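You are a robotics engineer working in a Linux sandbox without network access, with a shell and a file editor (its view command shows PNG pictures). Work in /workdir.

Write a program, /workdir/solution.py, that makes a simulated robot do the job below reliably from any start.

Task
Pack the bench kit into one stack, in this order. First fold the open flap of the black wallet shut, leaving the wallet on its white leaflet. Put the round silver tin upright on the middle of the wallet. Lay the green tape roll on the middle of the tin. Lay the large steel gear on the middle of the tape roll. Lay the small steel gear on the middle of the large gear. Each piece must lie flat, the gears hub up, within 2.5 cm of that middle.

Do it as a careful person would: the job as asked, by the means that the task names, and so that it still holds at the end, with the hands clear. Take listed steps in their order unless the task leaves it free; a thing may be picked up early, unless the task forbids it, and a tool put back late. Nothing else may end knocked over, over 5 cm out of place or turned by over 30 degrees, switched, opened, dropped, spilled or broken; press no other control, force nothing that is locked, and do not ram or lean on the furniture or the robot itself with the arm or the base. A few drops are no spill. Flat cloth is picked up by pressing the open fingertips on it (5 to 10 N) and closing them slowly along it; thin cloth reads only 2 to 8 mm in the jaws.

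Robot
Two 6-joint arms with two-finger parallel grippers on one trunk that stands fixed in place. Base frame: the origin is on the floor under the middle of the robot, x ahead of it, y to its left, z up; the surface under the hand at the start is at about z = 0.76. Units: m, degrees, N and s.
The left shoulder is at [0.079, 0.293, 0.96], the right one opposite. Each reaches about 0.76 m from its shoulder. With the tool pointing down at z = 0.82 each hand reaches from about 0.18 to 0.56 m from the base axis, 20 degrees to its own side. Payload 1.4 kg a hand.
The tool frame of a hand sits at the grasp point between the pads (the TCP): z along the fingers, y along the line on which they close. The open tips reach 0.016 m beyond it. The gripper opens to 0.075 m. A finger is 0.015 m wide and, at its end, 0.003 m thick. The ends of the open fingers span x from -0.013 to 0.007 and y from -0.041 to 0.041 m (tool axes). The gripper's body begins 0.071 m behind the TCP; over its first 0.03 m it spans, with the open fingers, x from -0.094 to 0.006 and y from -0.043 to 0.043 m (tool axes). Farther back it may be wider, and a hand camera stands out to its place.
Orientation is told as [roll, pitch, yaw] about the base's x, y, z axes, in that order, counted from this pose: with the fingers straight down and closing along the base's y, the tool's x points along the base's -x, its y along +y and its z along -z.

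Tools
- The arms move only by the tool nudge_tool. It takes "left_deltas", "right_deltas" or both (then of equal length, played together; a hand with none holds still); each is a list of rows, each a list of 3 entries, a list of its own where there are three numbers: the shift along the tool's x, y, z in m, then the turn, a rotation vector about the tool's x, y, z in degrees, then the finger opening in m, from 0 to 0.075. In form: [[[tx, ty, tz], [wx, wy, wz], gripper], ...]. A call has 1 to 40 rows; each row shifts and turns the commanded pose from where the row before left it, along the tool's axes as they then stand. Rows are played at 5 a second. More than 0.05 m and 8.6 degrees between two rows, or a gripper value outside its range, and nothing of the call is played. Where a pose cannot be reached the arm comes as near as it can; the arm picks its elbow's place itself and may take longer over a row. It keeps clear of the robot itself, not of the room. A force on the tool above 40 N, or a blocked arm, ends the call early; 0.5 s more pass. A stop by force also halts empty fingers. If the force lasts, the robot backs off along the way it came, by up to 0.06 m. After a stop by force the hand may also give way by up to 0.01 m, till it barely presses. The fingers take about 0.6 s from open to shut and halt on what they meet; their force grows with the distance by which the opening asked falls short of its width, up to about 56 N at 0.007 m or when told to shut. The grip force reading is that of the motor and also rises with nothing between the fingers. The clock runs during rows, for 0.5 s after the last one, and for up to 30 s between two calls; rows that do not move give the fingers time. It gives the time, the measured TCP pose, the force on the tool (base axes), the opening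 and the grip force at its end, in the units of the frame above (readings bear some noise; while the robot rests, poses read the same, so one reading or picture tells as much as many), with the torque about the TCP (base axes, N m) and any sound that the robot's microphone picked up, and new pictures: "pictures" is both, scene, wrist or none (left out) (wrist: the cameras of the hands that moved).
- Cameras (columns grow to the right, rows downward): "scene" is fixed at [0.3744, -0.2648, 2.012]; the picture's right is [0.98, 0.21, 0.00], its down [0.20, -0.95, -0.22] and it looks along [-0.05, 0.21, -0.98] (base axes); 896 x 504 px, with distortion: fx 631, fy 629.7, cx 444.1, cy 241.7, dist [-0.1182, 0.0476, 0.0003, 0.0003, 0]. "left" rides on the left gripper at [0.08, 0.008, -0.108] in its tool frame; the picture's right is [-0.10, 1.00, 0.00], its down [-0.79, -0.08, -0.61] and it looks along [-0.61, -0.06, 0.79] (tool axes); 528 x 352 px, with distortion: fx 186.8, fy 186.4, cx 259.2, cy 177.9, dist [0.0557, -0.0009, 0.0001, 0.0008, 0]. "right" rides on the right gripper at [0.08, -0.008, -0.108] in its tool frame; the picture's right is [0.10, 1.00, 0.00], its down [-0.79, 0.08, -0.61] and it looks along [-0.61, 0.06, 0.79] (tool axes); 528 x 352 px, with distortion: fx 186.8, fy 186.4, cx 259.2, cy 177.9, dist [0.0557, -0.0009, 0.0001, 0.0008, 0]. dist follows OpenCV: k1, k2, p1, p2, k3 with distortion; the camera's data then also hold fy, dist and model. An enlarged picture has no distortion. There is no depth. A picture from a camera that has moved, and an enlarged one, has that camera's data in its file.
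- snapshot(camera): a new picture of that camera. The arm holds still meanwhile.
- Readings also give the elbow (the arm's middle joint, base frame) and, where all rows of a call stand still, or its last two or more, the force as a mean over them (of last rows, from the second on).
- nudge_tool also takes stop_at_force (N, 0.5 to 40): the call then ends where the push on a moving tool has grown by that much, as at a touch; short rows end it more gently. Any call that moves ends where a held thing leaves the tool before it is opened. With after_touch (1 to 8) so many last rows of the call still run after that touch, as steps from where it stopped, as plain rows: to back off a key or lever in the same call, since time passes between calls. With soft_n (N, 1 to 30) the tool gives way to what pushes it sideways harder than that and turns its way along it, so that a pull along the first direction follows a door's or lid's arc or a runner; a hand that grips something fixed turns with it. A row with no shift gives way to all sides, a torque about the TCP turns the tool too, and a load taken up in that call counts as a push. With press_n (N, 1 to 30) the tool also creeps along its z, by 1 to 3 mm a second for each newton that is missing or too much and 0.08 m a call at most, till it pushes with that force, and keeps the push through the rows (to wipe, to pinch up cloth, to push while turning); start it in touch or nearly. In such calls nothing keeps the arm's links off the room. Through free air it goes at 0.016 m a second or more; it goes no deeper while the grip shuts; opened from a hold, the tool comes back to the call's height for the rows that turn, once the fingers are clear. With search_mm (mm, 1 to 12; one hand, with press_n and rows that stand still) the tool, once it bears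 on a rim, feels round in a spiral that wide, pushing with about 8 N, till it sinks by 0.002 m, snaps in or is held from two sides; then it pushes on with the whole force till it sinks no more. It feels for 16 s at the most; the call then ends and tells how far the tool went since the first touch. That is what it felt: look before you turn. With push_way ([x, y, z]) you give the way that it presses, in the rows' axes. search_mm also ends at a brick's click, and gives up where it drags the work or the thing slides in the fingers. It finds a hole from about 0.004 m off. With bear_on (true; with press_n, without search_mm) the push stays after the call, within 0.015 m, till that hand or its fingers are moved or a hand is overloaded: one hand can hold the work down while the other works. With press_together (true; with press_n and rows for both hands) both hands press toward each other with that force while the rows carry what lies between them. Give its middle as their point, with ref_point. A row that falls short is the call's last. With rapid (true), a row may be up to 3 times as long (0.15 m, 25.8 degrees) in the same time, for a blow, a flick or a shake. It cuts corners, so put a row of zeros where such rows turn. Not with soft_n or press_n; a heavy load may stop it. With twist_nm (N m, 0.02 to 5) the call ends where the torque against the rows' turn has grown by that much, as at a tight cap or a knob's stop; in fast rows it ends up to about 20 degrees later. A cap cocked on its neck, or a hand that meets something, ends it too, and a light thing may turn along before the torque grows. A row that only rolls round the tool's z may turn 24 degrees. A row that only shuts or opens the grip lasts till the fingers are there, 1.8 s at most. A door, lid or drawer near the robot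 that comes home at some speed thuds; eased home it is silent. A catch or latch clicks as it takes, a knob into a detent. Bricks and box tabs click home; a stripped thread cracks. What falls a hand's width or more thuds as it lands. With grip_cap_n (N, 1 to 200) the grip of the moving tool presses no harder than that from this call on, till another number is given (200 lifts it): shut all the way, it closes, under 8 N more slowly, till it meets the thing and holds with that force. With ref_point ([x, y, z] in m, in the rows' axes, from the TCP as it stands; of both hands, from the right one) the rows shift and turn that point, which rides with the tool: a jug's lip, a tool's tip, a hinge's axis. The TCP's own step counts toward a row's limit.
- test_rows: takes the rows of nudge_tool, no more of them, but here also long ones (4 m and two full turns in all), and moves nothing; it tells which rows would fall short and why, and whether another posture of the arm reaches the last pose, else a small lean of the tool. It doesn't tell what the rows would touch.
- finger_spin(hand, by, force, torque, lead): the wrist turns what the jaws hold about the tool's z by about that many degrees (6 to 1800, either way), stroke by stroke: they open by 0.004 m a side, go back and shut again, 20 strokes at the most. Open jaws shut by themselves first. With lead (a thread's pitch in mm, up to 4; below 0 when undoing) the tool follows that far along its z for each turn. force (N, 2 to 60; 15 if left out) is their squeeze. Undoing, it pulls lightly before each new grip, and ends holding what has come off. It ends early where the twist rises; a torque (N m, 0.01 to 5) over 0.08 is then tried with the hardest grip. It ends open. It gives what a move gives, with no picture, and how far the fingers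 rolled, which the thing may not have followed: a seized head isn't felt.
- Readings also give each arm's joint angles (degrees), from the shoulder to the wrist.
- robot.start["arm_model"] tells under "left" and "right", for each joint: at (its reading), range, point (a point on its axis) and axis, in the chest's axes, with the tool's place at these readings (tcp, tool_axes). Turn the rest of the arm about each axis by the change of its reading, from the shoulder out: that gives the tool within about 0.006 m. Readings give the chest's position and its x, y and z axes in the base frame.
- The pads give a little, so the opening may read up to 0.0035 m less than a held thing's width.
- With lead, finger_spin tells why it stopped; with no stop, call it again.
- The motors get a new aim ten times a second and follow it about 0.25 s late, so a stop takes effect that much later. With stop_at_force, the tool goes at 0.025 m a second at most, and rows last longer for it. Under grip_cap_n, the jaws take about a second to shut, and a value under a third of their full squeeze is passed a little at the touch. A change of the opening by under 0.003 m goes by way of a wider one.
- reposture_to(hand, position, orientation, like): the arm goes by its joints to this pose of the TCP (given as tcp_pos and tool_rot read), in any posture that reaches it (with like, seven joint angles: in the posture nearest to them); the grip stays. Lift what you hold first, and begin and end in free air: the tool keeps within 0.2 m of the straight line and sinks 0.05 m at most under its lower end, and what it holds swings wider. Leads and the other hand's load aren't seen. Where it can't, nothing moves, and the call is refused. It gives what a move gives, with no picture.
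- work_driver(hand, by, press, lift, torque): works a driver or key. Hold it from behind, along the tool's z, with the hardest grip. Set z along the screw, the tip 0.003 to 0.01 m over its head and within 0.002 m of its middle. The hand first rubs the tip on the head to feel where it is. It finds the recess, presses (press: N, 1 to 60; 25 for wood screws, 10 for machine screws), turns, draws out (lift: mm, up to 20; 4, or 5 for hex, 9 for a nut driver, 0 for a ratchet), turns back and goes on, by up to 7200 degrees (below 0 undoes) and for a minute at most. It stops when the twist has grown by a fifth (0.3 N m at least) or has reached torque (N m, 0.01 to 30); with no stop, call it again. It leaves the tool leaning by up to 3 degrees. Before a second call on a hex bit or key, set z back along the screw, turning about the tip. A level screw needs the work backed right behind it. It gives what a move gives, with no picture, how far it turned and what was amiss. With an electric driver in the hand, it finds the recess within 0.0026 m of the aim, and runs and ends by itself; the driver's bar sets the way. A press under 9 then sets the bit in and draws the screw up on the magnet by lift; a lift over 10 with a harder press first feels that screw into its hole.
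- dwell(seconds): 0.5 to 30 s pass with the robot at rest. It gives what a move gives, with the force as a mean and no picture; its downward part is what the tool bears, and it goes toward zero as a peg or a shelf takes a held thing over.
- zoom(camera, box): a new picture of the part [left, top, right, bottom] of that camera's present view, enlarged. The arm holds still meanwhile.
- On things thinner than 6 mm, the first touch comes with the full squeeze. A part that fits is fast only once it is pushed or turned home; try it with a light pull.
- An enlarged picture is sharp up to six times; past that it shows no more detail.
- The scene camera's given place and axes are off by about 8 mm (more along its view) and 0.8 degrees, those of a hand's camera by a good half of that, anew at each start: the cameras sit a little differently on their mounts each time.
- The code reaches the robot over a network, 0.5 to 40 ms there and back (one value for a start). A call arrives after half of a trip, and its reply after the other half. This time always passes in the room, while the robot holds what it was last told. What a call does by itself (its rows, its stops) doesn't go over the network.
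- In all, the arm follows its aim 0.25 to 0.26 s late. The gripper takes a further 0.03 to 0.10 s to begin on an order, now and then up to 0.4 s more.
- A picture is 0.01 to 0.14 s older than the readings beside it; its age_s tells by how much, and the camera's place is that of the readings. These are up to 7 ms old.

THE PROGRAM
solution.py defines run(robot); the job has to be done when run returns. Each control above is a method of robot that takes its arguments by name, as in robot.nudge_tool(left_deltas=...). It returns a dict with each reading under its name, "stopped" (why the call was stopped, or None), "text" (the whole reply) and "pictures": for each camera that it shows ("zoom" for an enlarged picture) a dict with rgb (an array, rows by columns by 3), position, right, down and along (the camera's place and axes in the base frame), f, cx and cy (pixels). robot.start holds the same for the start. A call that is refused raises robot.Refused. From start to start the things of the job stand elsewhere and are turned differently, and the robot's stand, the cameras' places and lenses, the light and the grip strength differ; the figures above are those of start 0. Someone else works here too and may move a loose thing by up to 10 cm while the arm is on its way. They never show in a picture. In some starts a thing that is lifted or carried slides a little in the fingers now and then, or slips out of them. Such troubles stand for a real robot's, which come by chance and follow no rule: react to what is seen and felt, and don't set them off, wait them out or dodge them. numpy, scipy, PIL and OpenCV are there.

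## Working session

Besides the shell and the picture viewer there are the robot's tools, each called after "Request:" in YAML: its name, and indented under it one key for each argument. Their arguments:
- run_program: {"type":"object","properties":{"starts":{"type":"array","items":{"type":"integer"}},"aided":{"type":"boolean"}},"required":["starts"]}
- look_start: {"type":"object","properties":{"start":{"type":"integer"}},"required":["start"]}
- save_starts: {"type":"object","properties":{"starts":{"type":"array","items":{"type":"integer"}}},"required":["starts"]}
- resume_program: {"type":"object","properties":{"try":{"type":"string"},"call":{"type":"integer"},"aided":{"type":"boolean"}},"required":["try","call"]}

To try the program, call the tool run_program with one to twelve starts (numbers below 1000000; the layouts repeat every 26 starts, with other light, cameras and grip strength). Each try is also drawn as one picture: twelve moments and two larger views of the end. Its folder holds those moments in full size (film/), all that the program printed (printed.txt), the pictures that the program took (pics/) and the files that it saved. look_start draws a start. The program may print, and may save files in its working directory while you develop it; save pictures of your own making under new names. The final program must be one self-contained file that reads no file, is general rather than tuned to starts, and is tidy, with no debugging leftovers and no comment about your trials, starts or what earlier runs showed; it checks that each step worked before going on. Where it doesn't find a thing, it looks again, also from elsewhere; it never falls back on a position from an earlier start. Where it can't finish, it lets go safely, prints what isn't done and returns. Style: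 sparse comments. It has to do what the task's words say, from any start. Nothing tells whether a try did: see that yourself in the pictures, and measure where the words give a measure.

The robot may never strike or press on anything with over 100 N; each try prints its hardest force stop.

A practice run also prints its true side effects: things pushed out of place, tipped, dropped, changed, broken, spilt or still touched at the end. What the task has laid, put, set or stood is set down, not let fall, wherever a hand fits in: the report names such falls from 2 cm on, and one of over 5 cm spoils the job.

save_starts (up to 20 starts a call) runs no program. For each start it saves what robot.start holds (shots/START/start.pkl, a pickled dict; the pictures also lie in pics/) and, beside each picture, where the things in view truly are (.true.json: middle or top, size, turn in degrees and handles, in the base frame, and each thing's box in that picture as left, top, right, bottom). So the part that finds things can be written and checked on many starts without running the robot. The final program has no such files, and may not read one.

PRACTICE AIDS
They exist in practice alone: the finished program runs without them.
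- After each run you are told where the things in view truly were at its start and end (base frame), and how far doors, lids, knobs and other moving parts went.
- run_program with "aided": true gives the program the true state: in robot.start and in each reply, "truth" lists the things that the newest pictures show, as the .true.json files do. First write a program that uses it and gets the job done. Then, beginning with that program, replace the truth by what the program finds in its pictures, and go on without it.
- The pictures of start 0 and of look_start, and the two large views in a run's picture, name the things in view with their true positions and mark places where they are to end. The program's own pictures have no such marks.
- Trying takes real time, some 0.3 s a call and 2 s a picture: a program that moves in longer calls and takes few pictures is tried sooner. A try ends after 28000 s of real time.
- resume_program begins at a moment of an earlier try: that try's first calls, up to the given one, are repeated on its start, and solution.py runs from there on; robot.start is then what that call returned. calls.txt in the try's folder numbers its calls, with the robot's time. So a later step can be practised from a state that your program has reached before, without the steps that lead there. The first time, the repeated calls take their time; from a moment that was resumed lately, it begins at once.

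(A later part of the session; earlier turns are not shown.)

```bash
cd /workdir && cp dev_solution.py solution.py && cat solution.py && wc -l vis.py arm.py wal.py srch.py fold.py eyes.py task.py dbg.py && cat arm.py
```

```text
import sys; sys.path.insert(0,'/workdir')
import task, traceback
def run(robot):
    sys.stdout=open('log.txt','w')
    try: task.run(robot)
    except Exception: print(traceback.format_exc())
    sys.stdout.close(); sys.stdout=sys.__stdout__
  381 vis.py
  316 arm.py
  161 wal.py
   49 srch.py
  179 fold.py
  236 eyes.py
  354 task.py
   23 dbg.py
 1699 total
from vis import *

DOWN = np.diag([-1.0, 1.0, -1.0])
OPEN = 0.075
CLEAR = TABLE + 0.235
PARK = np.radians([-70, 5, 92, 62, 90, 0])
STICK = np.radians([0.2, 0, 0.34, 0.2, 0.22, 0.18])
CREEP = 0.1


class Failed(Exception):
    """A step did not work out."""


def tool_axes(heading, tilt, spin=0.0):
    """Fingers pointing down, leaned by tilt toward the heading, then spun about themselves (degrees)."""
    return Rotation.from_euler("ZYZ", [heading, -tilt, spin], degrees=True).as_matrix() @ DOWN


def moved(pose, by):
    return Pose(pose.pos + by, pose.axes)


def cross(a, b):
    return np.array([a[1] * b[2] - a[2] * b[1], a[2] * b[0] - a[0] * b[2], a[0] * b[1] - a[1] * b[0]])


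def angle_about(axis, a, b):
    return np.arctan2(axis @ cross(a, b), a @ b - (a @ axis) * (b @ axis))


def finger_points(side, width, step=0.004):
    points = []
    for z in np.arange(0.016, -0.067, -step):
        thick = np.interp(z, [-0.054, -0.014, 0.016], [0.026, 0.006, 0.0025])
        back = np.interp(z, [-0.052, -0.039, -0.012, 0.016], [-0.095, -0.06, -0.03, -0.004])
        for x in np.linspace(0.0065, back, 2 + int((0.0065 - back) / (2 * step))):
            points += [[x, side * (width / 2 + t), z] for t in (0, thick)]
    return np.array(points)


def box_points(low, high, step=0.025):
    grid = [np.linspace(a, b, 2 + int((b - a) / step)) for a, b in zip(low, high)]
    return np.stack(np.meshgrid(*grid), -1).reshape(-1, 3)


BODY = np.vstack([box_points([-0.095, -0.043, -0.086], [0.006, 0.043, -0.066]),
                  box_points([-0.074, -0.029, -0.21], [-0.016, 0.029, -0.1], 0.03),
                  box_points([-0.01, 0, -0.125], [0.06, 0, -0.125])[::4],
                  box_points([0.071, -0.022, -0.138], [0.101, 0.022, -0.108], 0.05)])


def hand_points(width):
    return np.vstack([finger_points(-1, width, 0.008), finger_points(1, width, 0.008), BODY])


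HULL = hand_points(OPEN)


class Chain:
    """Kinematics of an arm with a swivel, three parallel joints and a wrist of two crossing ones."""

    def __init__(self, start, side):
        model = start["arm_model"][side]
        chest = Pose(start["chest position"], np.array(start["chest axes"]).T)
        used = [i for i, axis in enumerate(model["axis"]) if np.linalg.norm(axis) > 0.5]
        self.zero = np.radians(model["at"])[used]
        self.low, self.high = np.radians(model["range"])[used].T
        points = chest.apply(np.array(model["point"])[used])
        axes = unit(np.array(model["axis"])[used] @ chest.axes.T)
        axes[1:4] = pitch = unit(axes[1] - axes[0] * (axes[0] @ axes[1]))
        axes[4] = unit(axes[4] - pitch * (pitch @ axes[4]))
        axes[5] = unit(axes[5] - axes[4] * (axes[4] @ axes[5]))
        points[4:] = points[5] + axes[5] * (axes[5] @ (points[4] - points[5]))
        self.points, self.axes = points - np.outer((points - points[0]) @ pitch, pitch), axes
        tool = chest @ Pose(model["tcp"], np.array(model["tool_axes"]).T)
        self.tool = Pose(tool.pos, Rotation.from_matrix(tool.axes).as_matrix())

    def links(self, q):
        frames = [Pose([0, 0, 0])]
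        for axis, point, angle in zip(self.axes, self.points, q - self.zero):
            spin = turn(axis * angle)
            frames.append(frames[-1] @ Pose(point - spin @ point, spin))
        return frames[1:]

    def forward(self, q):
        return self.links(q)[-1] @ self.tool

    def forearm(self, pose):
        """Points along the underside of the forearm and wrist."""
        frames = self.links(self.solve(pose)[0])
        elbow, cuff, wrist = (frames[i].apply(self.points[i]) for i in (2, 3, 4))
        line = np.vstack([np.linspace(elbow, cuff, 14), np.linspace(cuff, wrist, 5)]) - 0.03 * UP
        return np.vstack([line + side * frames[0].axes @ self.axes[1] for side in (-0.03, 0, 0.03)])

    def solve(self, pose):
        """Joint angles for a pose, and the room left there (degrees to a limit, or mm of reach)."""
        foot, shoulder, elbow, cuff, wrist, _ = self.points
        swivel, pitch, _, _, yaw, roll = self.axes
        goal = pose.apply(self.tool.local(wrist)) - foot
        first = angle_about(swivel, wrist - foot, goal)
        back = turn(-first * swivel)
        rest = back @ pose.axes @ self.tool.axes.T
        total = angle_about(pitch, cross(pitch, roll), cross(pitch, rest @ roll))
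        rest = turn(-total * pitch) @ rest
        fifth = angle_about(yaw, roll, rest @ roll)
        sixth = angle_about(roll, yaw, turn(-fifth * yaw) @ rest @ yaw)
        span = back @ goal + foot + turn(total * pitch) @ (cuff - wrist) - shoulder
        upper, lower = elbow - shoulder, cuff - elbow
        a, b, c = (np.sqrt(v @ v) for v in (upper, lower, span))
        bend = angle_about(pitch, upper, lower)
        third = np.sign(bend) * np.arccos(np.clip((c * c - a * a - b * b) / (2 * a * b), -1, 0.998)) - bend
        second = angle_about(pitch, upper + turn(third * pitch) @ lower, span)
        q = self.zero + [first, second, third, total - second - third, fifth, sixth]
        q = (q + np.pi) % (2 * np.pi) - np.pi
        return q, min(np.degrees(np.minimum(q - self.low, self.high - q).min()), 700 * (a + b - c))

    def margin(self, *poses):
        return min(self.solve(pose)[1] for pose in poses)

    def sticking(self, q):
        """How far each joint's aim has to lead before it slips; for the shoulder that grows with the reach."""
        wrist = self.forward(q).apply(self.tool.local(self.points[4]))
        return STICK + [0, 0.035 * np.hypot(*(wrist - self.points[1])[:2]), 0, 0, 0, 0]


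class Arm:
    def __init__(self, robot, side):
        self.robot, self.side = robot, side
        self.chain = Chain(robot.start, side)
        self.read(robot.start)
        self.aim, self.bias, self.axes, self.opening = self.q.copy(), np.zeros(3), self.pose.axes, OPEN
        self.mount, self.camera, self.lens = Pose([0, 0, 0]), None, None

    def read(self, reply):
        side = self.side
        axes = Rotation.from_euler("xyz", reply[side + "_tool_rot"], degrees=True).as_matrix() @ DOWN
        self.pose = Pose(reply[side + "_tcp_pos"], axes)
        self.q = self.chain.solve(self.pose)[0]
        self.width = reply[side + "_gripper_width"]
        self.force = np.array(reply[side + "_force"])  #D

    @property
    def here(self):
        """The tool's measured place, with the attitude that it was last given."""
        return Pose(self.pose.pos, self.axes)

    def heading(self, point):
        way = point - self.chain.points[0]
        return np.degrees(np.arctan2(way[1], way[0]))

    def play(self, path, **options):
        """Send one row for each set of joint angles."""
        path = np.clip(path, self.chain.low + 0.02, self.chain.high - 0.02)
        for first in range(0, len(path), 40):
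            poses = [self.chain.forward(q) for q in (self.aim, *path[first:first + 40])]
            steps = [a.inverse() @ b for a, b in zip(poses, poses[1:])]
            rows = [[step.pos.tolist(), np.degrees(turn_of(step.axes)).tolist(), float(self.opening)] for step in steps]
            try:
                reply = self.robot.nudge_tool(**{self.side + "_deltas": rows}, **options)
            except self.robot.Refused as error:
                raise Failed(f"the {self.side} arm refused a move: {error}") from error
            self.read(reply)
            self.aim = path[first:first + 40][-1]
            odd = [l for l in reply["text"].splitlines() if not l.startswith(("left_", "right_", "time", "chest")) and "allow a turn" not in l]  #D
            if odd: print("         TEXT", *odd)  #D
            if reply["stopped"] or np.linalg.norm(poses[-1].pos - self.pose.pos) > 0.05:
                print("STOP", reply["text"])  #D
                self.aim, self.axes = self.q.copy(), self.pose.axes
                raise Failed(f"the {self.side} arm did not get through ({reply['stopped'] or 'held back'})")

    def between(self, goals, step=0.04):
        """Joint angles in short enough steps from the present aim through the goals."""
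        path, q = [], self.aim
        for goal in goals:
            poses = [self.chain.forward(q + (goal - q) * t) for t in np.linspace(0, 1, 5)]
            moves = [a.inverse() @ b for a, b in zip(poses, poses[1:])]
            size = max(max(np.linalg.norm(m.pos) / step, np.linalg.norm(turn_of(m.axes)) / 0.13) for m in moves)
            count = max(1, int(np.ceil(4 * size)))
            path += [q + (goal - q) * (i + 1) / count for i in range(count)]
            q = goal
        return path

    def move(self, *poses, step=0.02, free=True):
        """Straight lines through the poses, with the aim ahead by what the joints' friction takes up.

        What a free move misses by is made up for in the following ones.
        """
        path, last, before = [], self.pose, self.q
        most = self.chain.sticking(before)
        lead = np.clip(self.aim - before, -most, most)
        offset = self.chain.solve(moved(last, self.bias))[0] - before
        for pose in poses:
            spin = turn_of(pose.axes @ last.axes.T)
            count = int(np.ceil(max(np.linalg.norm(pose.pos - last.pos) / step, np.linalg.norm(spin) / 0.1, 1)))
            for t in np.arange(1, count + 1) / count:
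                stop = Pose(last.pos + t * (pose.pos - last.pos), turn(t * spin) @ last.axes)
                q, room = self.chain.solve(stop)
                if room < -4:
                    raise Failed(f"out of the {self.side} arm's reach")
                most = self.chain.sticking(q)
                ahead = np.clip(lead + (1 / CREEP - 1) * (q - before), -most, most)
                if abs(ahead - lead)[1] > 0.006:
                    path.append(before + offset + ahead)
                offset = self.chain.solve(moved(stop, self.bias))[0] - q
                path.append(q + offset + ahead)
                before, lead = q, ahead
            last = pose
        self.play(self.between(path))
        self.axes = last.axes
        if free:
            self.bias = np.clip(self.bias + 0.3 * np.clip(last.pos - self.pose.pos, -0.004, 0.004), -0.004, 0.004)
        print("         move", np.round((self.pose.pos - last.pos) * 1e3, 1), np.round(self.bias * 1e3, 1), "" if free else "c", "lag", np.round(np.degrees(self.aim - self.q)[:4], 2), "lead", np.round(np.degrees(lead)[:4], 2), "room %.0f" % room)  #D

    def shift(self, by, **options):
        self.move(moved(self.here, by), **options)

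    def settle(self, pos, level=0.001, height=0.002, tries=3):
        """Go to a place, correcting until the soft joints have brought the tool there."""
        for _ in range(tries):
            miss = pos - self.pose.pos
            if np.hypot(*miss[:2]) < level and abs(miss[2]) < height:
                break
            self.shift(miss, step=0.006)

    def follow(self, pose):
        """One short, slow step that may push something light."""
        self.move(pose, step=0.007, free=False)
        if np.linalg.norm(pose.pos - self.pose.pos) > 0.016:
            raise Failed(f"something is in the way of the {self.side} hand")

    def lower(self, pos, beyond=0.0):
        """Sink to a place and that far beyond it; True if something stalls the tool on the way."""
        short = 0.0
        trace = []  #D
        for _ in range(20):
            miss, height = pos - self.pose.pos, self.pose.pos[2]
            gap = -miss[2]
            if gap + beyond < 0.0015:
                break
            sink = min(gap - 0.008, 0.02) if gap > 0.013 else min(gap + beyond, max(gap, 0.005))
            if short > 0.003:
                sink = min(sink, 0.004)
                self.press(sink)
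            else:
                self.shift(np.r_[miss[:2], -sink], step=0.005, free=gap > 0.013)
            sunk = height - self.pose.pos[2]
            short = max(short + sink - sunk, 0) if sunk < 0.7 * sink else 0.0
            trace.append("%.1f(%.1f)" % ((self.pose.pos[2] - pos[2]) * 1e3, (sink - sunk) * 1e3))  #D
            if short > 0.009 and sunk < 0.4 * sink:
                print("      stall", *trace, np.round((self.pose.pos - pos)[:2] * 1e3, 1))  #D
                return True
        print("      lower", *trace, np.round((self.pose.pos - pos)[:2] * 1e3, 1))  #D
        return False

    def press(self, depth):
        """Sink the aim in the way that makes the blocked tool push straight down."""
        height = self.chain.forward(self.aim).pos[2]
        slope = np.array([self.chain.forward(self.aim + 1e-4 * e).pos[2] - height for e in np.eye(6)]) / 1e-4
        self.play([self.aim - depth * slope / (slope @ slope)])

    def grip(self, opening, **options):
        self.opening = float(np.clip(opening, 0, OPEN))
        self.play([self.aim] * 2, **options)

    def drawn_in(self, pose):
        """The pose, moved toward or away from the shoulder as far as the reach demands."""
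        inward = unit((self.chain.points[0] - pose.pos) * [1, 1, 0])
        poses = [moved(pose, back * inward) for back in (0, 0.01, 0.02, 0.04, 0.07, 0.1, -0.03, -0.06)]
        return max(poses, key=lambda p: min(self.chain.margin(p), 4))

    def raised(self, q):
        """The joint angles with the shoulder drawn back until the whole hand is clear of the bench's things."""
        while self.chain.forward(q).apply(HULL)[:, 2].min() < CLEAR and q[1] > self.chain.low[1] + 0.1:
            q = q - [0, 0.02, 0, 0, 0, 0]
        return q

    def back_off(self):
        """Lift the fingers off whatever they touch and draw them back along themselves."""
        if self.pose.pos[2] < TABLE + 0.14:
            lifted = self.drawn_in(moved(self.here, 0.025 * UP))
            self.move(lifted, self.drawn_in(moved(lifted, -0.06 * lifted.axes[:, 2])), free=False)

    def swing(self, q):
        """Rise, cross high above the bench, drawn in if the way round is long, and sink to joint angles."""
        wide = abs(q[0] - self.aim[0]) > 0.7
        stops = [self.raised(self.aim), *(np.r_[a[0], PARK[1:]] for a in (self.aim, q) if wide), self.raised(q)]
        way = [self.raised(a + t * (b - a)) for a, b in zip(stops, stops[1:])
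               for t in np.linspace(0, 1, 2 + int(np.abs(b - a).max() / 0.4))[1:]]
        self.play(self.between([stops[0], *way, q]))
        self.axes = self.chain.forward(q).axes

    def park(self):
        if np.abs(self.q - PARK).max() > 0.1:
            self.swing(PARK)

    def travel(self, pose):
        """Go to a pose from anywhere, the last of the way straight down."""
        if self.chain.margin(pose) < 0:
            raise Failed(f"out of the {self.side} arm's reach")
        self.swing(self.chain.solve(self.drawn_in(moved(pose, 0.05 * UP)))[0])
        self.move(pose)

    def carry(self, pose):
        """Round the shoulder to a pose, all the way at its height or the present one, whichever is greater."""
        height = max(pose.pos[2], self.pose.pos[2])
        ends = [self.drawn_in(Pose([*p.pos[:2], height], p.axes)) for p in (self.here, pose)]
        first, last = (self.chain.solve(end)[0] for end in ends)
        count = 2 + int(np.linalg.norm(ends[1].pos - ends[0].pos) / 0.08)
        way = [self.chain.forward(q) for q in np.linspace(first, last, count)]
        self.move(*(Pose([*p.pos[:2], height], p.axes) for p in way), pose)

    def upright(self, points):
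        """The least leaning attitude in which the tool comfortably reaches all points."""
        choices = [tool_axes(self.heading(points[0]), tilt) for tilt in range(15, 58, 3)]
        return max(choices, key=lambda axes: min(self.chain.margin(*(Pose(p, axes) for p in points)), 8))
```

```bash
cd /workdir && cat task.py
```

```text
from eyes import *

CORNER = np.array([0.0065, 0, 0.0155])
TIP_GAP = {TIN: 0.008, TAPE: 0.004, LARGE: 0.0012, SMALL: 0.0012}


def grip_pose(piece, foot, heading, tilt):
    """The hand's pose for holding a piece that stands at foot."""
    axes = tool_axes(heading, tilt)
    pos = foot - axes @ [-0.002, 0, 0.008 if piece.teeth else 0.002]
    return Pose([*pos[:2], foot[2] + TIP_GAP[piece] - (axes @ CORNER)[2]], axes)


def forward_of(pose):
    return unit(np.cross(pose.axes[:, 1], UP))


def plan_grip(arms, piece, foot, seat, ground):
    """The arm, heading and tilt for taking a piece from its foot to a seat without tipping it."""
    plans = []
    for arm, tilt in product(arms, range(12, 49, 3)):
        for extra in (0, 2, 4, 6, 9):
            end = grip_pose(piece, seat, arm.heading(seat), tilt + extra)
            far = arm.chain.margin(end, moved(end, 0.025 * UP))
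            for turned in range(-45, 46, 15) if far > 3 else ():
                start = grip_pose(piece, foot, arm.heading(foot) + turned, tilt)
                near = arm.chain.margin(start, moved(start, 0.04 * UP))
                if near > 3:
                    cloud = start.apply(HULL)
                    risk = ground.risk(np.vstack([cloud, cloud - 0.035 * forward_of(start)]) if piece is TIN else cloud)
                    cost = risk + 0.2 * abs(tilt - 24) + 0.05 * abs(turned) + 3 * extra + 1.5 * max(0, 12 - min(near, far))
                    plans.append((cost, arm, arm.heading(foot) + turned, tilt, tilt + extra))
    if not plans:
        raise Failed(f"no hand reaches both the {piece.name} and the stack")
    return min(plans, key=lambda plan: plan[0])[1:]


class Folding:
    """Shuts the wallet: one hand pins its base while a finger of the other swings the flap over."""

    def __init__(self, eyes):
        self.eyes, self.arms = eyes, eyes.arms
        self.home = None

    def run(self):
        angles, pressed, trouble = WIDE_OPEN, False, "it did not stay shut"
        for _ in range(9):
            try:
                wallet = self.eyes.find_wallet(angles)
                arm = min(self.arms, key=lambda arm: np.linalg.norm(wallet.pos - arm.chain.points[0]))
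                sight = self.eyes.inspect_wallet(arm, angles)
                if sight.angle > 55:
                    lifter, stroke, sight, holder, until = self.prepare(arm, sight)
                    self.home, angles, pressed = self.home or wallet, ANY_ANGLE, False
                    self.swing(lifter, stroke, sight, holder, until)
                elif sight.angle > (10 if pressed else 4):
                    self.press(arm, sight)
                    pressed = True
                elif not self.restore(arm, sight):
                    return
            except Failed as error:
                fail(error)  #D
                trouble = error
                for arm in self.arms:
                    arm.back_off()
        raise Failed(f"folding the wallet did not work: {trouble}")

    def prepare(self, first, sight):
        """Pin the base and bring the lifting hand next to the flap."""
        wallet, angle = self.eyes.wallet, sight.angle
        ground = Ground(self.eyes.scene, wallet.pos)
        for x, radius in ((-0.08, 0.075), (-0.04, 0.075), (0, 0.055), (-0.055 * np.cos(np.radians(angle)), 0.05)):
            ground.clear(wallet.apply(np.array([x, 0, 0])), radius)
        ground.plan.origin += (sight.pose.pos - wallet.pos)[:2]
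        stroke, hold, until = plan_fold(self.arms, Pose([*sight.pose.pos[:2], wallet.pos[2]], wallet.axes), angle, ground)
        log(stroke.info, hold and hold.info, until)  #D
        lifter, angles = stroke.arm, [angle - 7, angle, angle + 7]
        other = self.arms[lifter is self.arms[0]]
        if hold:
            lifter.park()
            self.pin(other, (sight if first is other else self.eyes.inspect_wallet(other, angles)).at(hold))
        else:
            other.park()
        lifter.opening = OPEN
        lifter.travel(viewpoint(lifter, sight.at(stroke.entry(angle)[0]), sight.pose, angle, hold, ground))
        sight = self.eyes.see_wallet(lifter, sight.pose, angles, 0.045)
        if sight.score < 0.55:
            raise Failed("the flap is not where it was seen")
        return lifter, stroke, sight, hold and other, until

    def pin(self, arm, pose, opening=0.0):
        arm.opening = opening
        arm.travel(moved(pose, 0.04 * UP))
        if not arm.lower(pose.pos, 0.015):
            raise Failed("the hand did not meet the wallet")
        arm.press(0.002)
        log("pinned", (arm.pose.pos - pose.pos) * 1e3, arm.force)  #D

    def swing(self, lifter, stroke, sight, holder, until):
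        outside, under = (sight.at(pose) for pose in stroke.entry(sight.angle))
        lifter.move(moved(outside, 0.04 * UP), moved(outside, 0.012 * UP))
        lifter.lower(outside.pos)
        peek(self.eyes, self.eyes.wallet.pos, "outside")  #D
        for t in (0.3, 0.6, 0.85, 1):
            lifter.follow(moved(outside, t * (under.pos - outside.pos)))
        log("under", (lifter.pose.pos - under.pos) * 1e3, lifter.force)  #D
        peek(self.eyes, self.eyes.wallet.pos, "under")  #D
        for angle in np.arange(sight.angle, 24, -7):
            if holder and angle < until:
                peek(self.eyes, self.eyes.wallet.pos, "leave")  #D
                holder.back_off()
                holder.park()
                holder = None
            lifter.follow(sight.at(stroke.at(angle, np.interp(angle, [35, 70], [0.01, 0]))))
        lifter.shift(0.03 * UP + 0.02 * sight.pose.axes[:, 0], free=False)

    def press(self, arm, sight):
        """Ease the half-shut flap home with the fingertips."""
        spots = [sight.pose.apply(flap_frame(a).apply(np.array([0.075, 0, THICK]))) for a in np.linspace(sight.angle, 0, 7)]
        axes = sight.skew.T @ arm.upright([spots[-1], spots[0] + 0.04 * UP])
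        poses = [Pose(spot - 0.016 * axes[:, 2], axes) for spot in spots]
        arm.opening = 0.0
        arm.travel(moved(poses[0], 0.03 * UP))
        for pose in poses[:-1]:
            arm.follow(moved(pose, 0.006 * UP))
        arm.lower(poses[-1].pos, 0.015)
        log("pressed", (arm.pose.pos - poses[-1].pos) * 1e3, arm.force)  #D
        arm.shift(0.04 * UP)

    def restore(self, arm, sight):
        """Slide the shut wallet and its leaflet back if the folding has dragged them; False if it has not."""
        wallet, home = self.eyes.wallet, self.home or self.eyes.wallet
        back, spin = home.apply(MIDDLE) - wallet.apply(MIDDLE), turn_of(home.axes @ wallet.axes.T)
        log("dragged", back * 1e3, np.degrees(spin[2]))  #D
        self.home = None
        if np.linalg.norm(back) < 0.028 and abs(spin[2]) < 0.3 or np.linalg.norm(back) > 0.12:
            return False
        middle = sight.pose.apply(MIDDLE)
        axes = turn(-spin / 2) @ sight.skew.T @ arm.upright([middle, middle + back, middle + 0.05 * UP])
        self.pin(arm, Pose(middle - 0.016 * axes[:, 2], axes), 0.04)
        arm.move(Pose(arm.pose.pos + back, turn(spin) @ arm.axes), step=0.004, free=False)
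        arm.shift(0.04 * UP)
        return True


class Carry:
    """Takes one piece from where it stands to its seat on the stack."""

    def __init__(self, eyes, piece, foot, seat):
        self.eyes, self.piece, self.foot, self.seat = eyes, piece, foot, seat
        ground = Ground(eyes.scene, foot)
        ground.clear(foot, piece.radius + 0.012)
        self.arm, self.heading, self.tilt, self.end_tilt = plan_grip(eyes.arms, piece, foot, seat, ground)
        log("PLAN", piece.name, self.arm.side, self.heading - self.arm.heading(foot), self.tilt, self.end_tilt)  #D
        self.held = self.taken = None

    def run(self):
        try:
            self.pick()
            self.place()
        except Failed:
            if self.taken and self.arm.width > 0.006:
                self.put_back()
            raise
        finally:
            if self.taken:
                self.release()

    def grip_for(self, sight):
        lean = Pose(sight.pose.pos, turn(righting(UP, sight.pose.axes[:, 2])))
        return sight.command(lean @ grip_pose(self.piece, np.zeros(3), self.heading, self.tilt))

    def spot(self, guess, within):
        seen = self.eyes.see(self.arm, self.piece, guess, within)
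        return seen and level_sight(self.arm, seen)

    def pick(self):
        arm, piece = self.arm, self.piece
        grip = grip_pose(piece, self.foot, self.heading, self.tilt)
        back = -forward_of(grip)
        arm.opening = OPEN
        arm.travel(arm.drawn_in(moved(grip, 0.075 * UP + 0.02 * back)))
        sight = self.spot(Pose(self.foot), 0.04)
        if not sight:
            raise Failed(f"the {piece.name} is not where it was seen")
        # The tin only just fits the jaws, so they come at it from behind.
        offset = 0.035 * back + 0.006 * UP if piece is TIN else (piece.height + 0.008) * UP
        ready = moved(self.grip_for(sight), offset)
        arm.move(arm.drawn_in(moved(ready, 0.035 * UP)), ready, step=0.015)
        arm.settle(ready.pos, 0.002, 0.004, 1)
        sight = self.spot(sight.expected(arm), 0.008)
        if not sight:
            raise Failed(f"the {piece.name} has moved")
        grip = self.grip_for(sight)
        if piece is TIN:
            for way in (0.028, 0.018, 0.009, 0):
                arm.settle(grip.pos + way * back, 0.0009, 0.004, 2)
        else:
            arm.opening = min(OPEN, 2 * piece.radius + 0.018)
            arm.settle(np.r_[grip.pos[:2], arm.pose.pos[2]], 0.002, 0.01, 1)
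            arm.lower(grip.pos)
        log("at grip", (arm.pose.pos - grip.pos) * 1e3, arm.force)  #D
        self.taken, self.held = arm.here, arm.pose.inverse() @ sight.expected(arm)
        self.held.pos[1] = 0
        arm.grip(0, grip_cap_n=35)
        log("gripped", arm.width * 1e3)  #D
        if arm.width > 2 * piece.radius + 0.002:
            arm.shift(0.003 * UP, free=False)
        self.check_grip()
        arm.shift(0.035 * UP, step=0.012)

    def check_grip(self):
        if abs(self.arm.width + 0.0015 - 2 * self.piece.radius) > 0.005:
            raise Failed(f"the {self.piece.name} is not properly in the fingers")

    def look(self, guess, within):
        """Measure the piece in the hand and sight the seat below it, if that shows, in one picture."""
        arm, piece, eyes = self.arm, self.piece, self.eyes
        self.check_grip()
        below = None if piece is TIN else PIECES[PIECES.index(piece) - 1]
        top = Pose(below.height * UP if below else SEAT)
        under, hanging = guess @ top.inverse(), arm.pose @ self.held
        rim = circle(below.radius + within, 0, 0.02)[:, :3] if below else Wallet(0).slabs[0].apply(Wallet.rim[::9, :3])
        points = np.vstack([under.apply(rim), hanging.apply(circle(piece.radius, piece.face, 0.02)[:, :3])])
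        view = eyes.hand_view(arm, points, 0.012 if below else 0.02)
        hanging = eyes.see(arm, piece, hanging, 0.006, view)
        if not hanging:
            raise Failed(f"the {piece.name} has slid too far in the fingers")
        self.held, view.blocker = arm.pose.inverse() @ hanging, (piece, hanging)
        if below:
            seen = eyes.see(arm, below, under, within, view)
            sight = seen and level_sight(arm, seen)
        else:
            sight = eyes.see_wallet(arm, under, [0], max(within, 0.012), view)
        if not sight or not below and sight.score < 0.7:
            return None
        sight.pose = sight.pose @ top
        return sight

    def over(self, sight, gap, axes):
        """Where the tool has to be, in that attitude, for the piece to hang that high over its seat."""
        return Pose(sight.pose.pos + gap * UP - sight.skew @ axes @ self.held.pos, axes)

    def approach(self):
        """Carry the piece to where the camera sees the seat past it."""
        arm, wallet = self.arm, self.eyes.wallet
        end = grip_pose(self.piece, self.seat, arm.heading(self.seat), self.end_tilt)
        # The leaflet curls over the hinge, so from that side only the wallet's far end can be sighted.
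        curled = self.piece is TIN and wallet.axes[:, 0] @ forward_of(end) < -0.4
        for height in (0.11, 0.13) if curled else (0.05, 0.1):
            arm.carry(arm.drawn_in(moved(end, height * (UP - 0.03 * (self.end_tilt - 27) * forward_of(end)))))
            sight = self.look(Pose(self.seat, wallet.axes), 0.035)
            if sight:
                return sight, curled
        raise Failed("the stack is not where it was seen")

    def place(self):
        """Bring the piece to within a hair of its seat; pressing it on would drag the stack."""
        arm, piece, sight, curled = self.arm, self.piece, None, False
        most_aside, most_gap = (0.003, 0.0035) if piece is SMALL else (0.005, 0.0045)
        for _ in range(12):
            if not sight:
                sight, curled = self.approach()
            tip = righting((arm.pose @ self.held).axes[:, 2], sight.expected(arm).axes[:, 2])
            miss = self.over(sight, 0, arm.pose.axes).pos - arm.pose.pos
            aside, level, gap = np.hypot(*miss[:2]), np.linalg.norm(tip) < 0.2, -miss[2]
            log("place", _, "miss", miss * 1e3, "tip", np.degrees(tip)[:2])  #D
            if level and gap < most_gap and aside < most_aside:
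                return
            if level and most_gap < gap < 0.02 and aside < 0.006:
                arm.shift(miss + 0.002 * UP, step=0.005, free=False)
            else:
                self.line_up(sight, tip)
            fresh = self.look(sight.expected(arm), 0.008)
            if not curled:
                sight = fresh if fresh and np.linalg.norm(fresh.pose.pos - sight.pose.pos) < 0.01 else None
        raise Failed(f"the {piece.name} could not be lined up with the stack")

    def line_up(self, sight, tip):
        """Hang the piece a little over its seat, as level as the reach allows."""
        arm = self.arm
        for share in (1, 0.8, 0.6, 0.4, 0.2, 0):
            axes = turn(share * tip) @ arm.pose.axes
            pose = self.over(sight, 0.013, axes)
            lowest = self.over(sight, 0, axes).apply(BODY)[:, 2].min()
            if arm.chain.margin(pose) > 2 and lowest > TABLE + 0.025:
                break
        if (1 - share) * np.linalg.norm(tip) > 0.18:
            raise Failed(f"the {self.piece.name} has turned too far in the fingers")
        rise = pose.pos[2] - arm.pose.pos[2]
        between = moved(arm.here, rise * UP) if rise > 0 else moved(pose, -rise / 2 * UP)
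        arm.move(between, pose, step=0.01)

    def put_back(self):
        arm, taken = self.arm, self.taken
        if np.linalg.norm(arm.pose.pos - taken.pos) > 0.01:
            arm.shift(0.02 * UP)
            arm.carry(moved(taken, 0.04 * UP))
            arm.lower(taken.pos)

    def release(self):
        arm, back = self.arm, -forward_of(self.arm.pose)
        if arm.width < 0.006:
            arm.back_off()
            return
        arm.grip(max(2 * self.piece.radius, arm.width) + 0.012)
        first = moved(arm.here, 0.006 * UP + 0.03 * back if self.piece is TIN else 0.02 * UP)
        arm.move(first, step=0.006, free=False)
        arm.move(arm.drawn_in(moved(first, 0.035 * UP + 0.02 * back)))


class Job:
    def __init__(self, robot):
        self.arms = [Arm(robot, "left"), Arm(robot, "right")]
        self.eyes = Eyes(robot, self.arms)
        self.done = 0

    def run(self):
        self.eyes.park()
        for arm in self.arms:
            self.eyes.calibrate(arm)
        Folding(self.eyes).run()
        self.done = 1
        self.stack()

    def stack(self):
        laid, trouble = 0, "it did not stay in place"
        for _ in range(14):
            try:
                laid, seat, stray = self.eyes.count_stacked(laid)
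                self.done = 1 + laid
                if laid == len(PIECES):
                    return
                piece = PIECES[laid]
                Carry(self.eyes, piece, self.eyes.find(piece) if stray is None else stray, seat).run()
                laid += 1
            except Failed as error:
                fail(error)  #D
                trouble = error
        raise Failed(trouble)


def run(robot):
    job = Job(robot)
    try:
        job.run()
        print("The wallet is shut and all four pieces are stacked on it.")
    except Failed as error:
        steps = ["folding the wallet"] + [f"stacking the {piece.name}" for piece in PIECES]
        print(f"Not done: {', '.join(steps[job.done:])} ({error}).")
        for arm in job.arms:
            with suppress(Failed):
                arm.back_off()
                arm.park()
```

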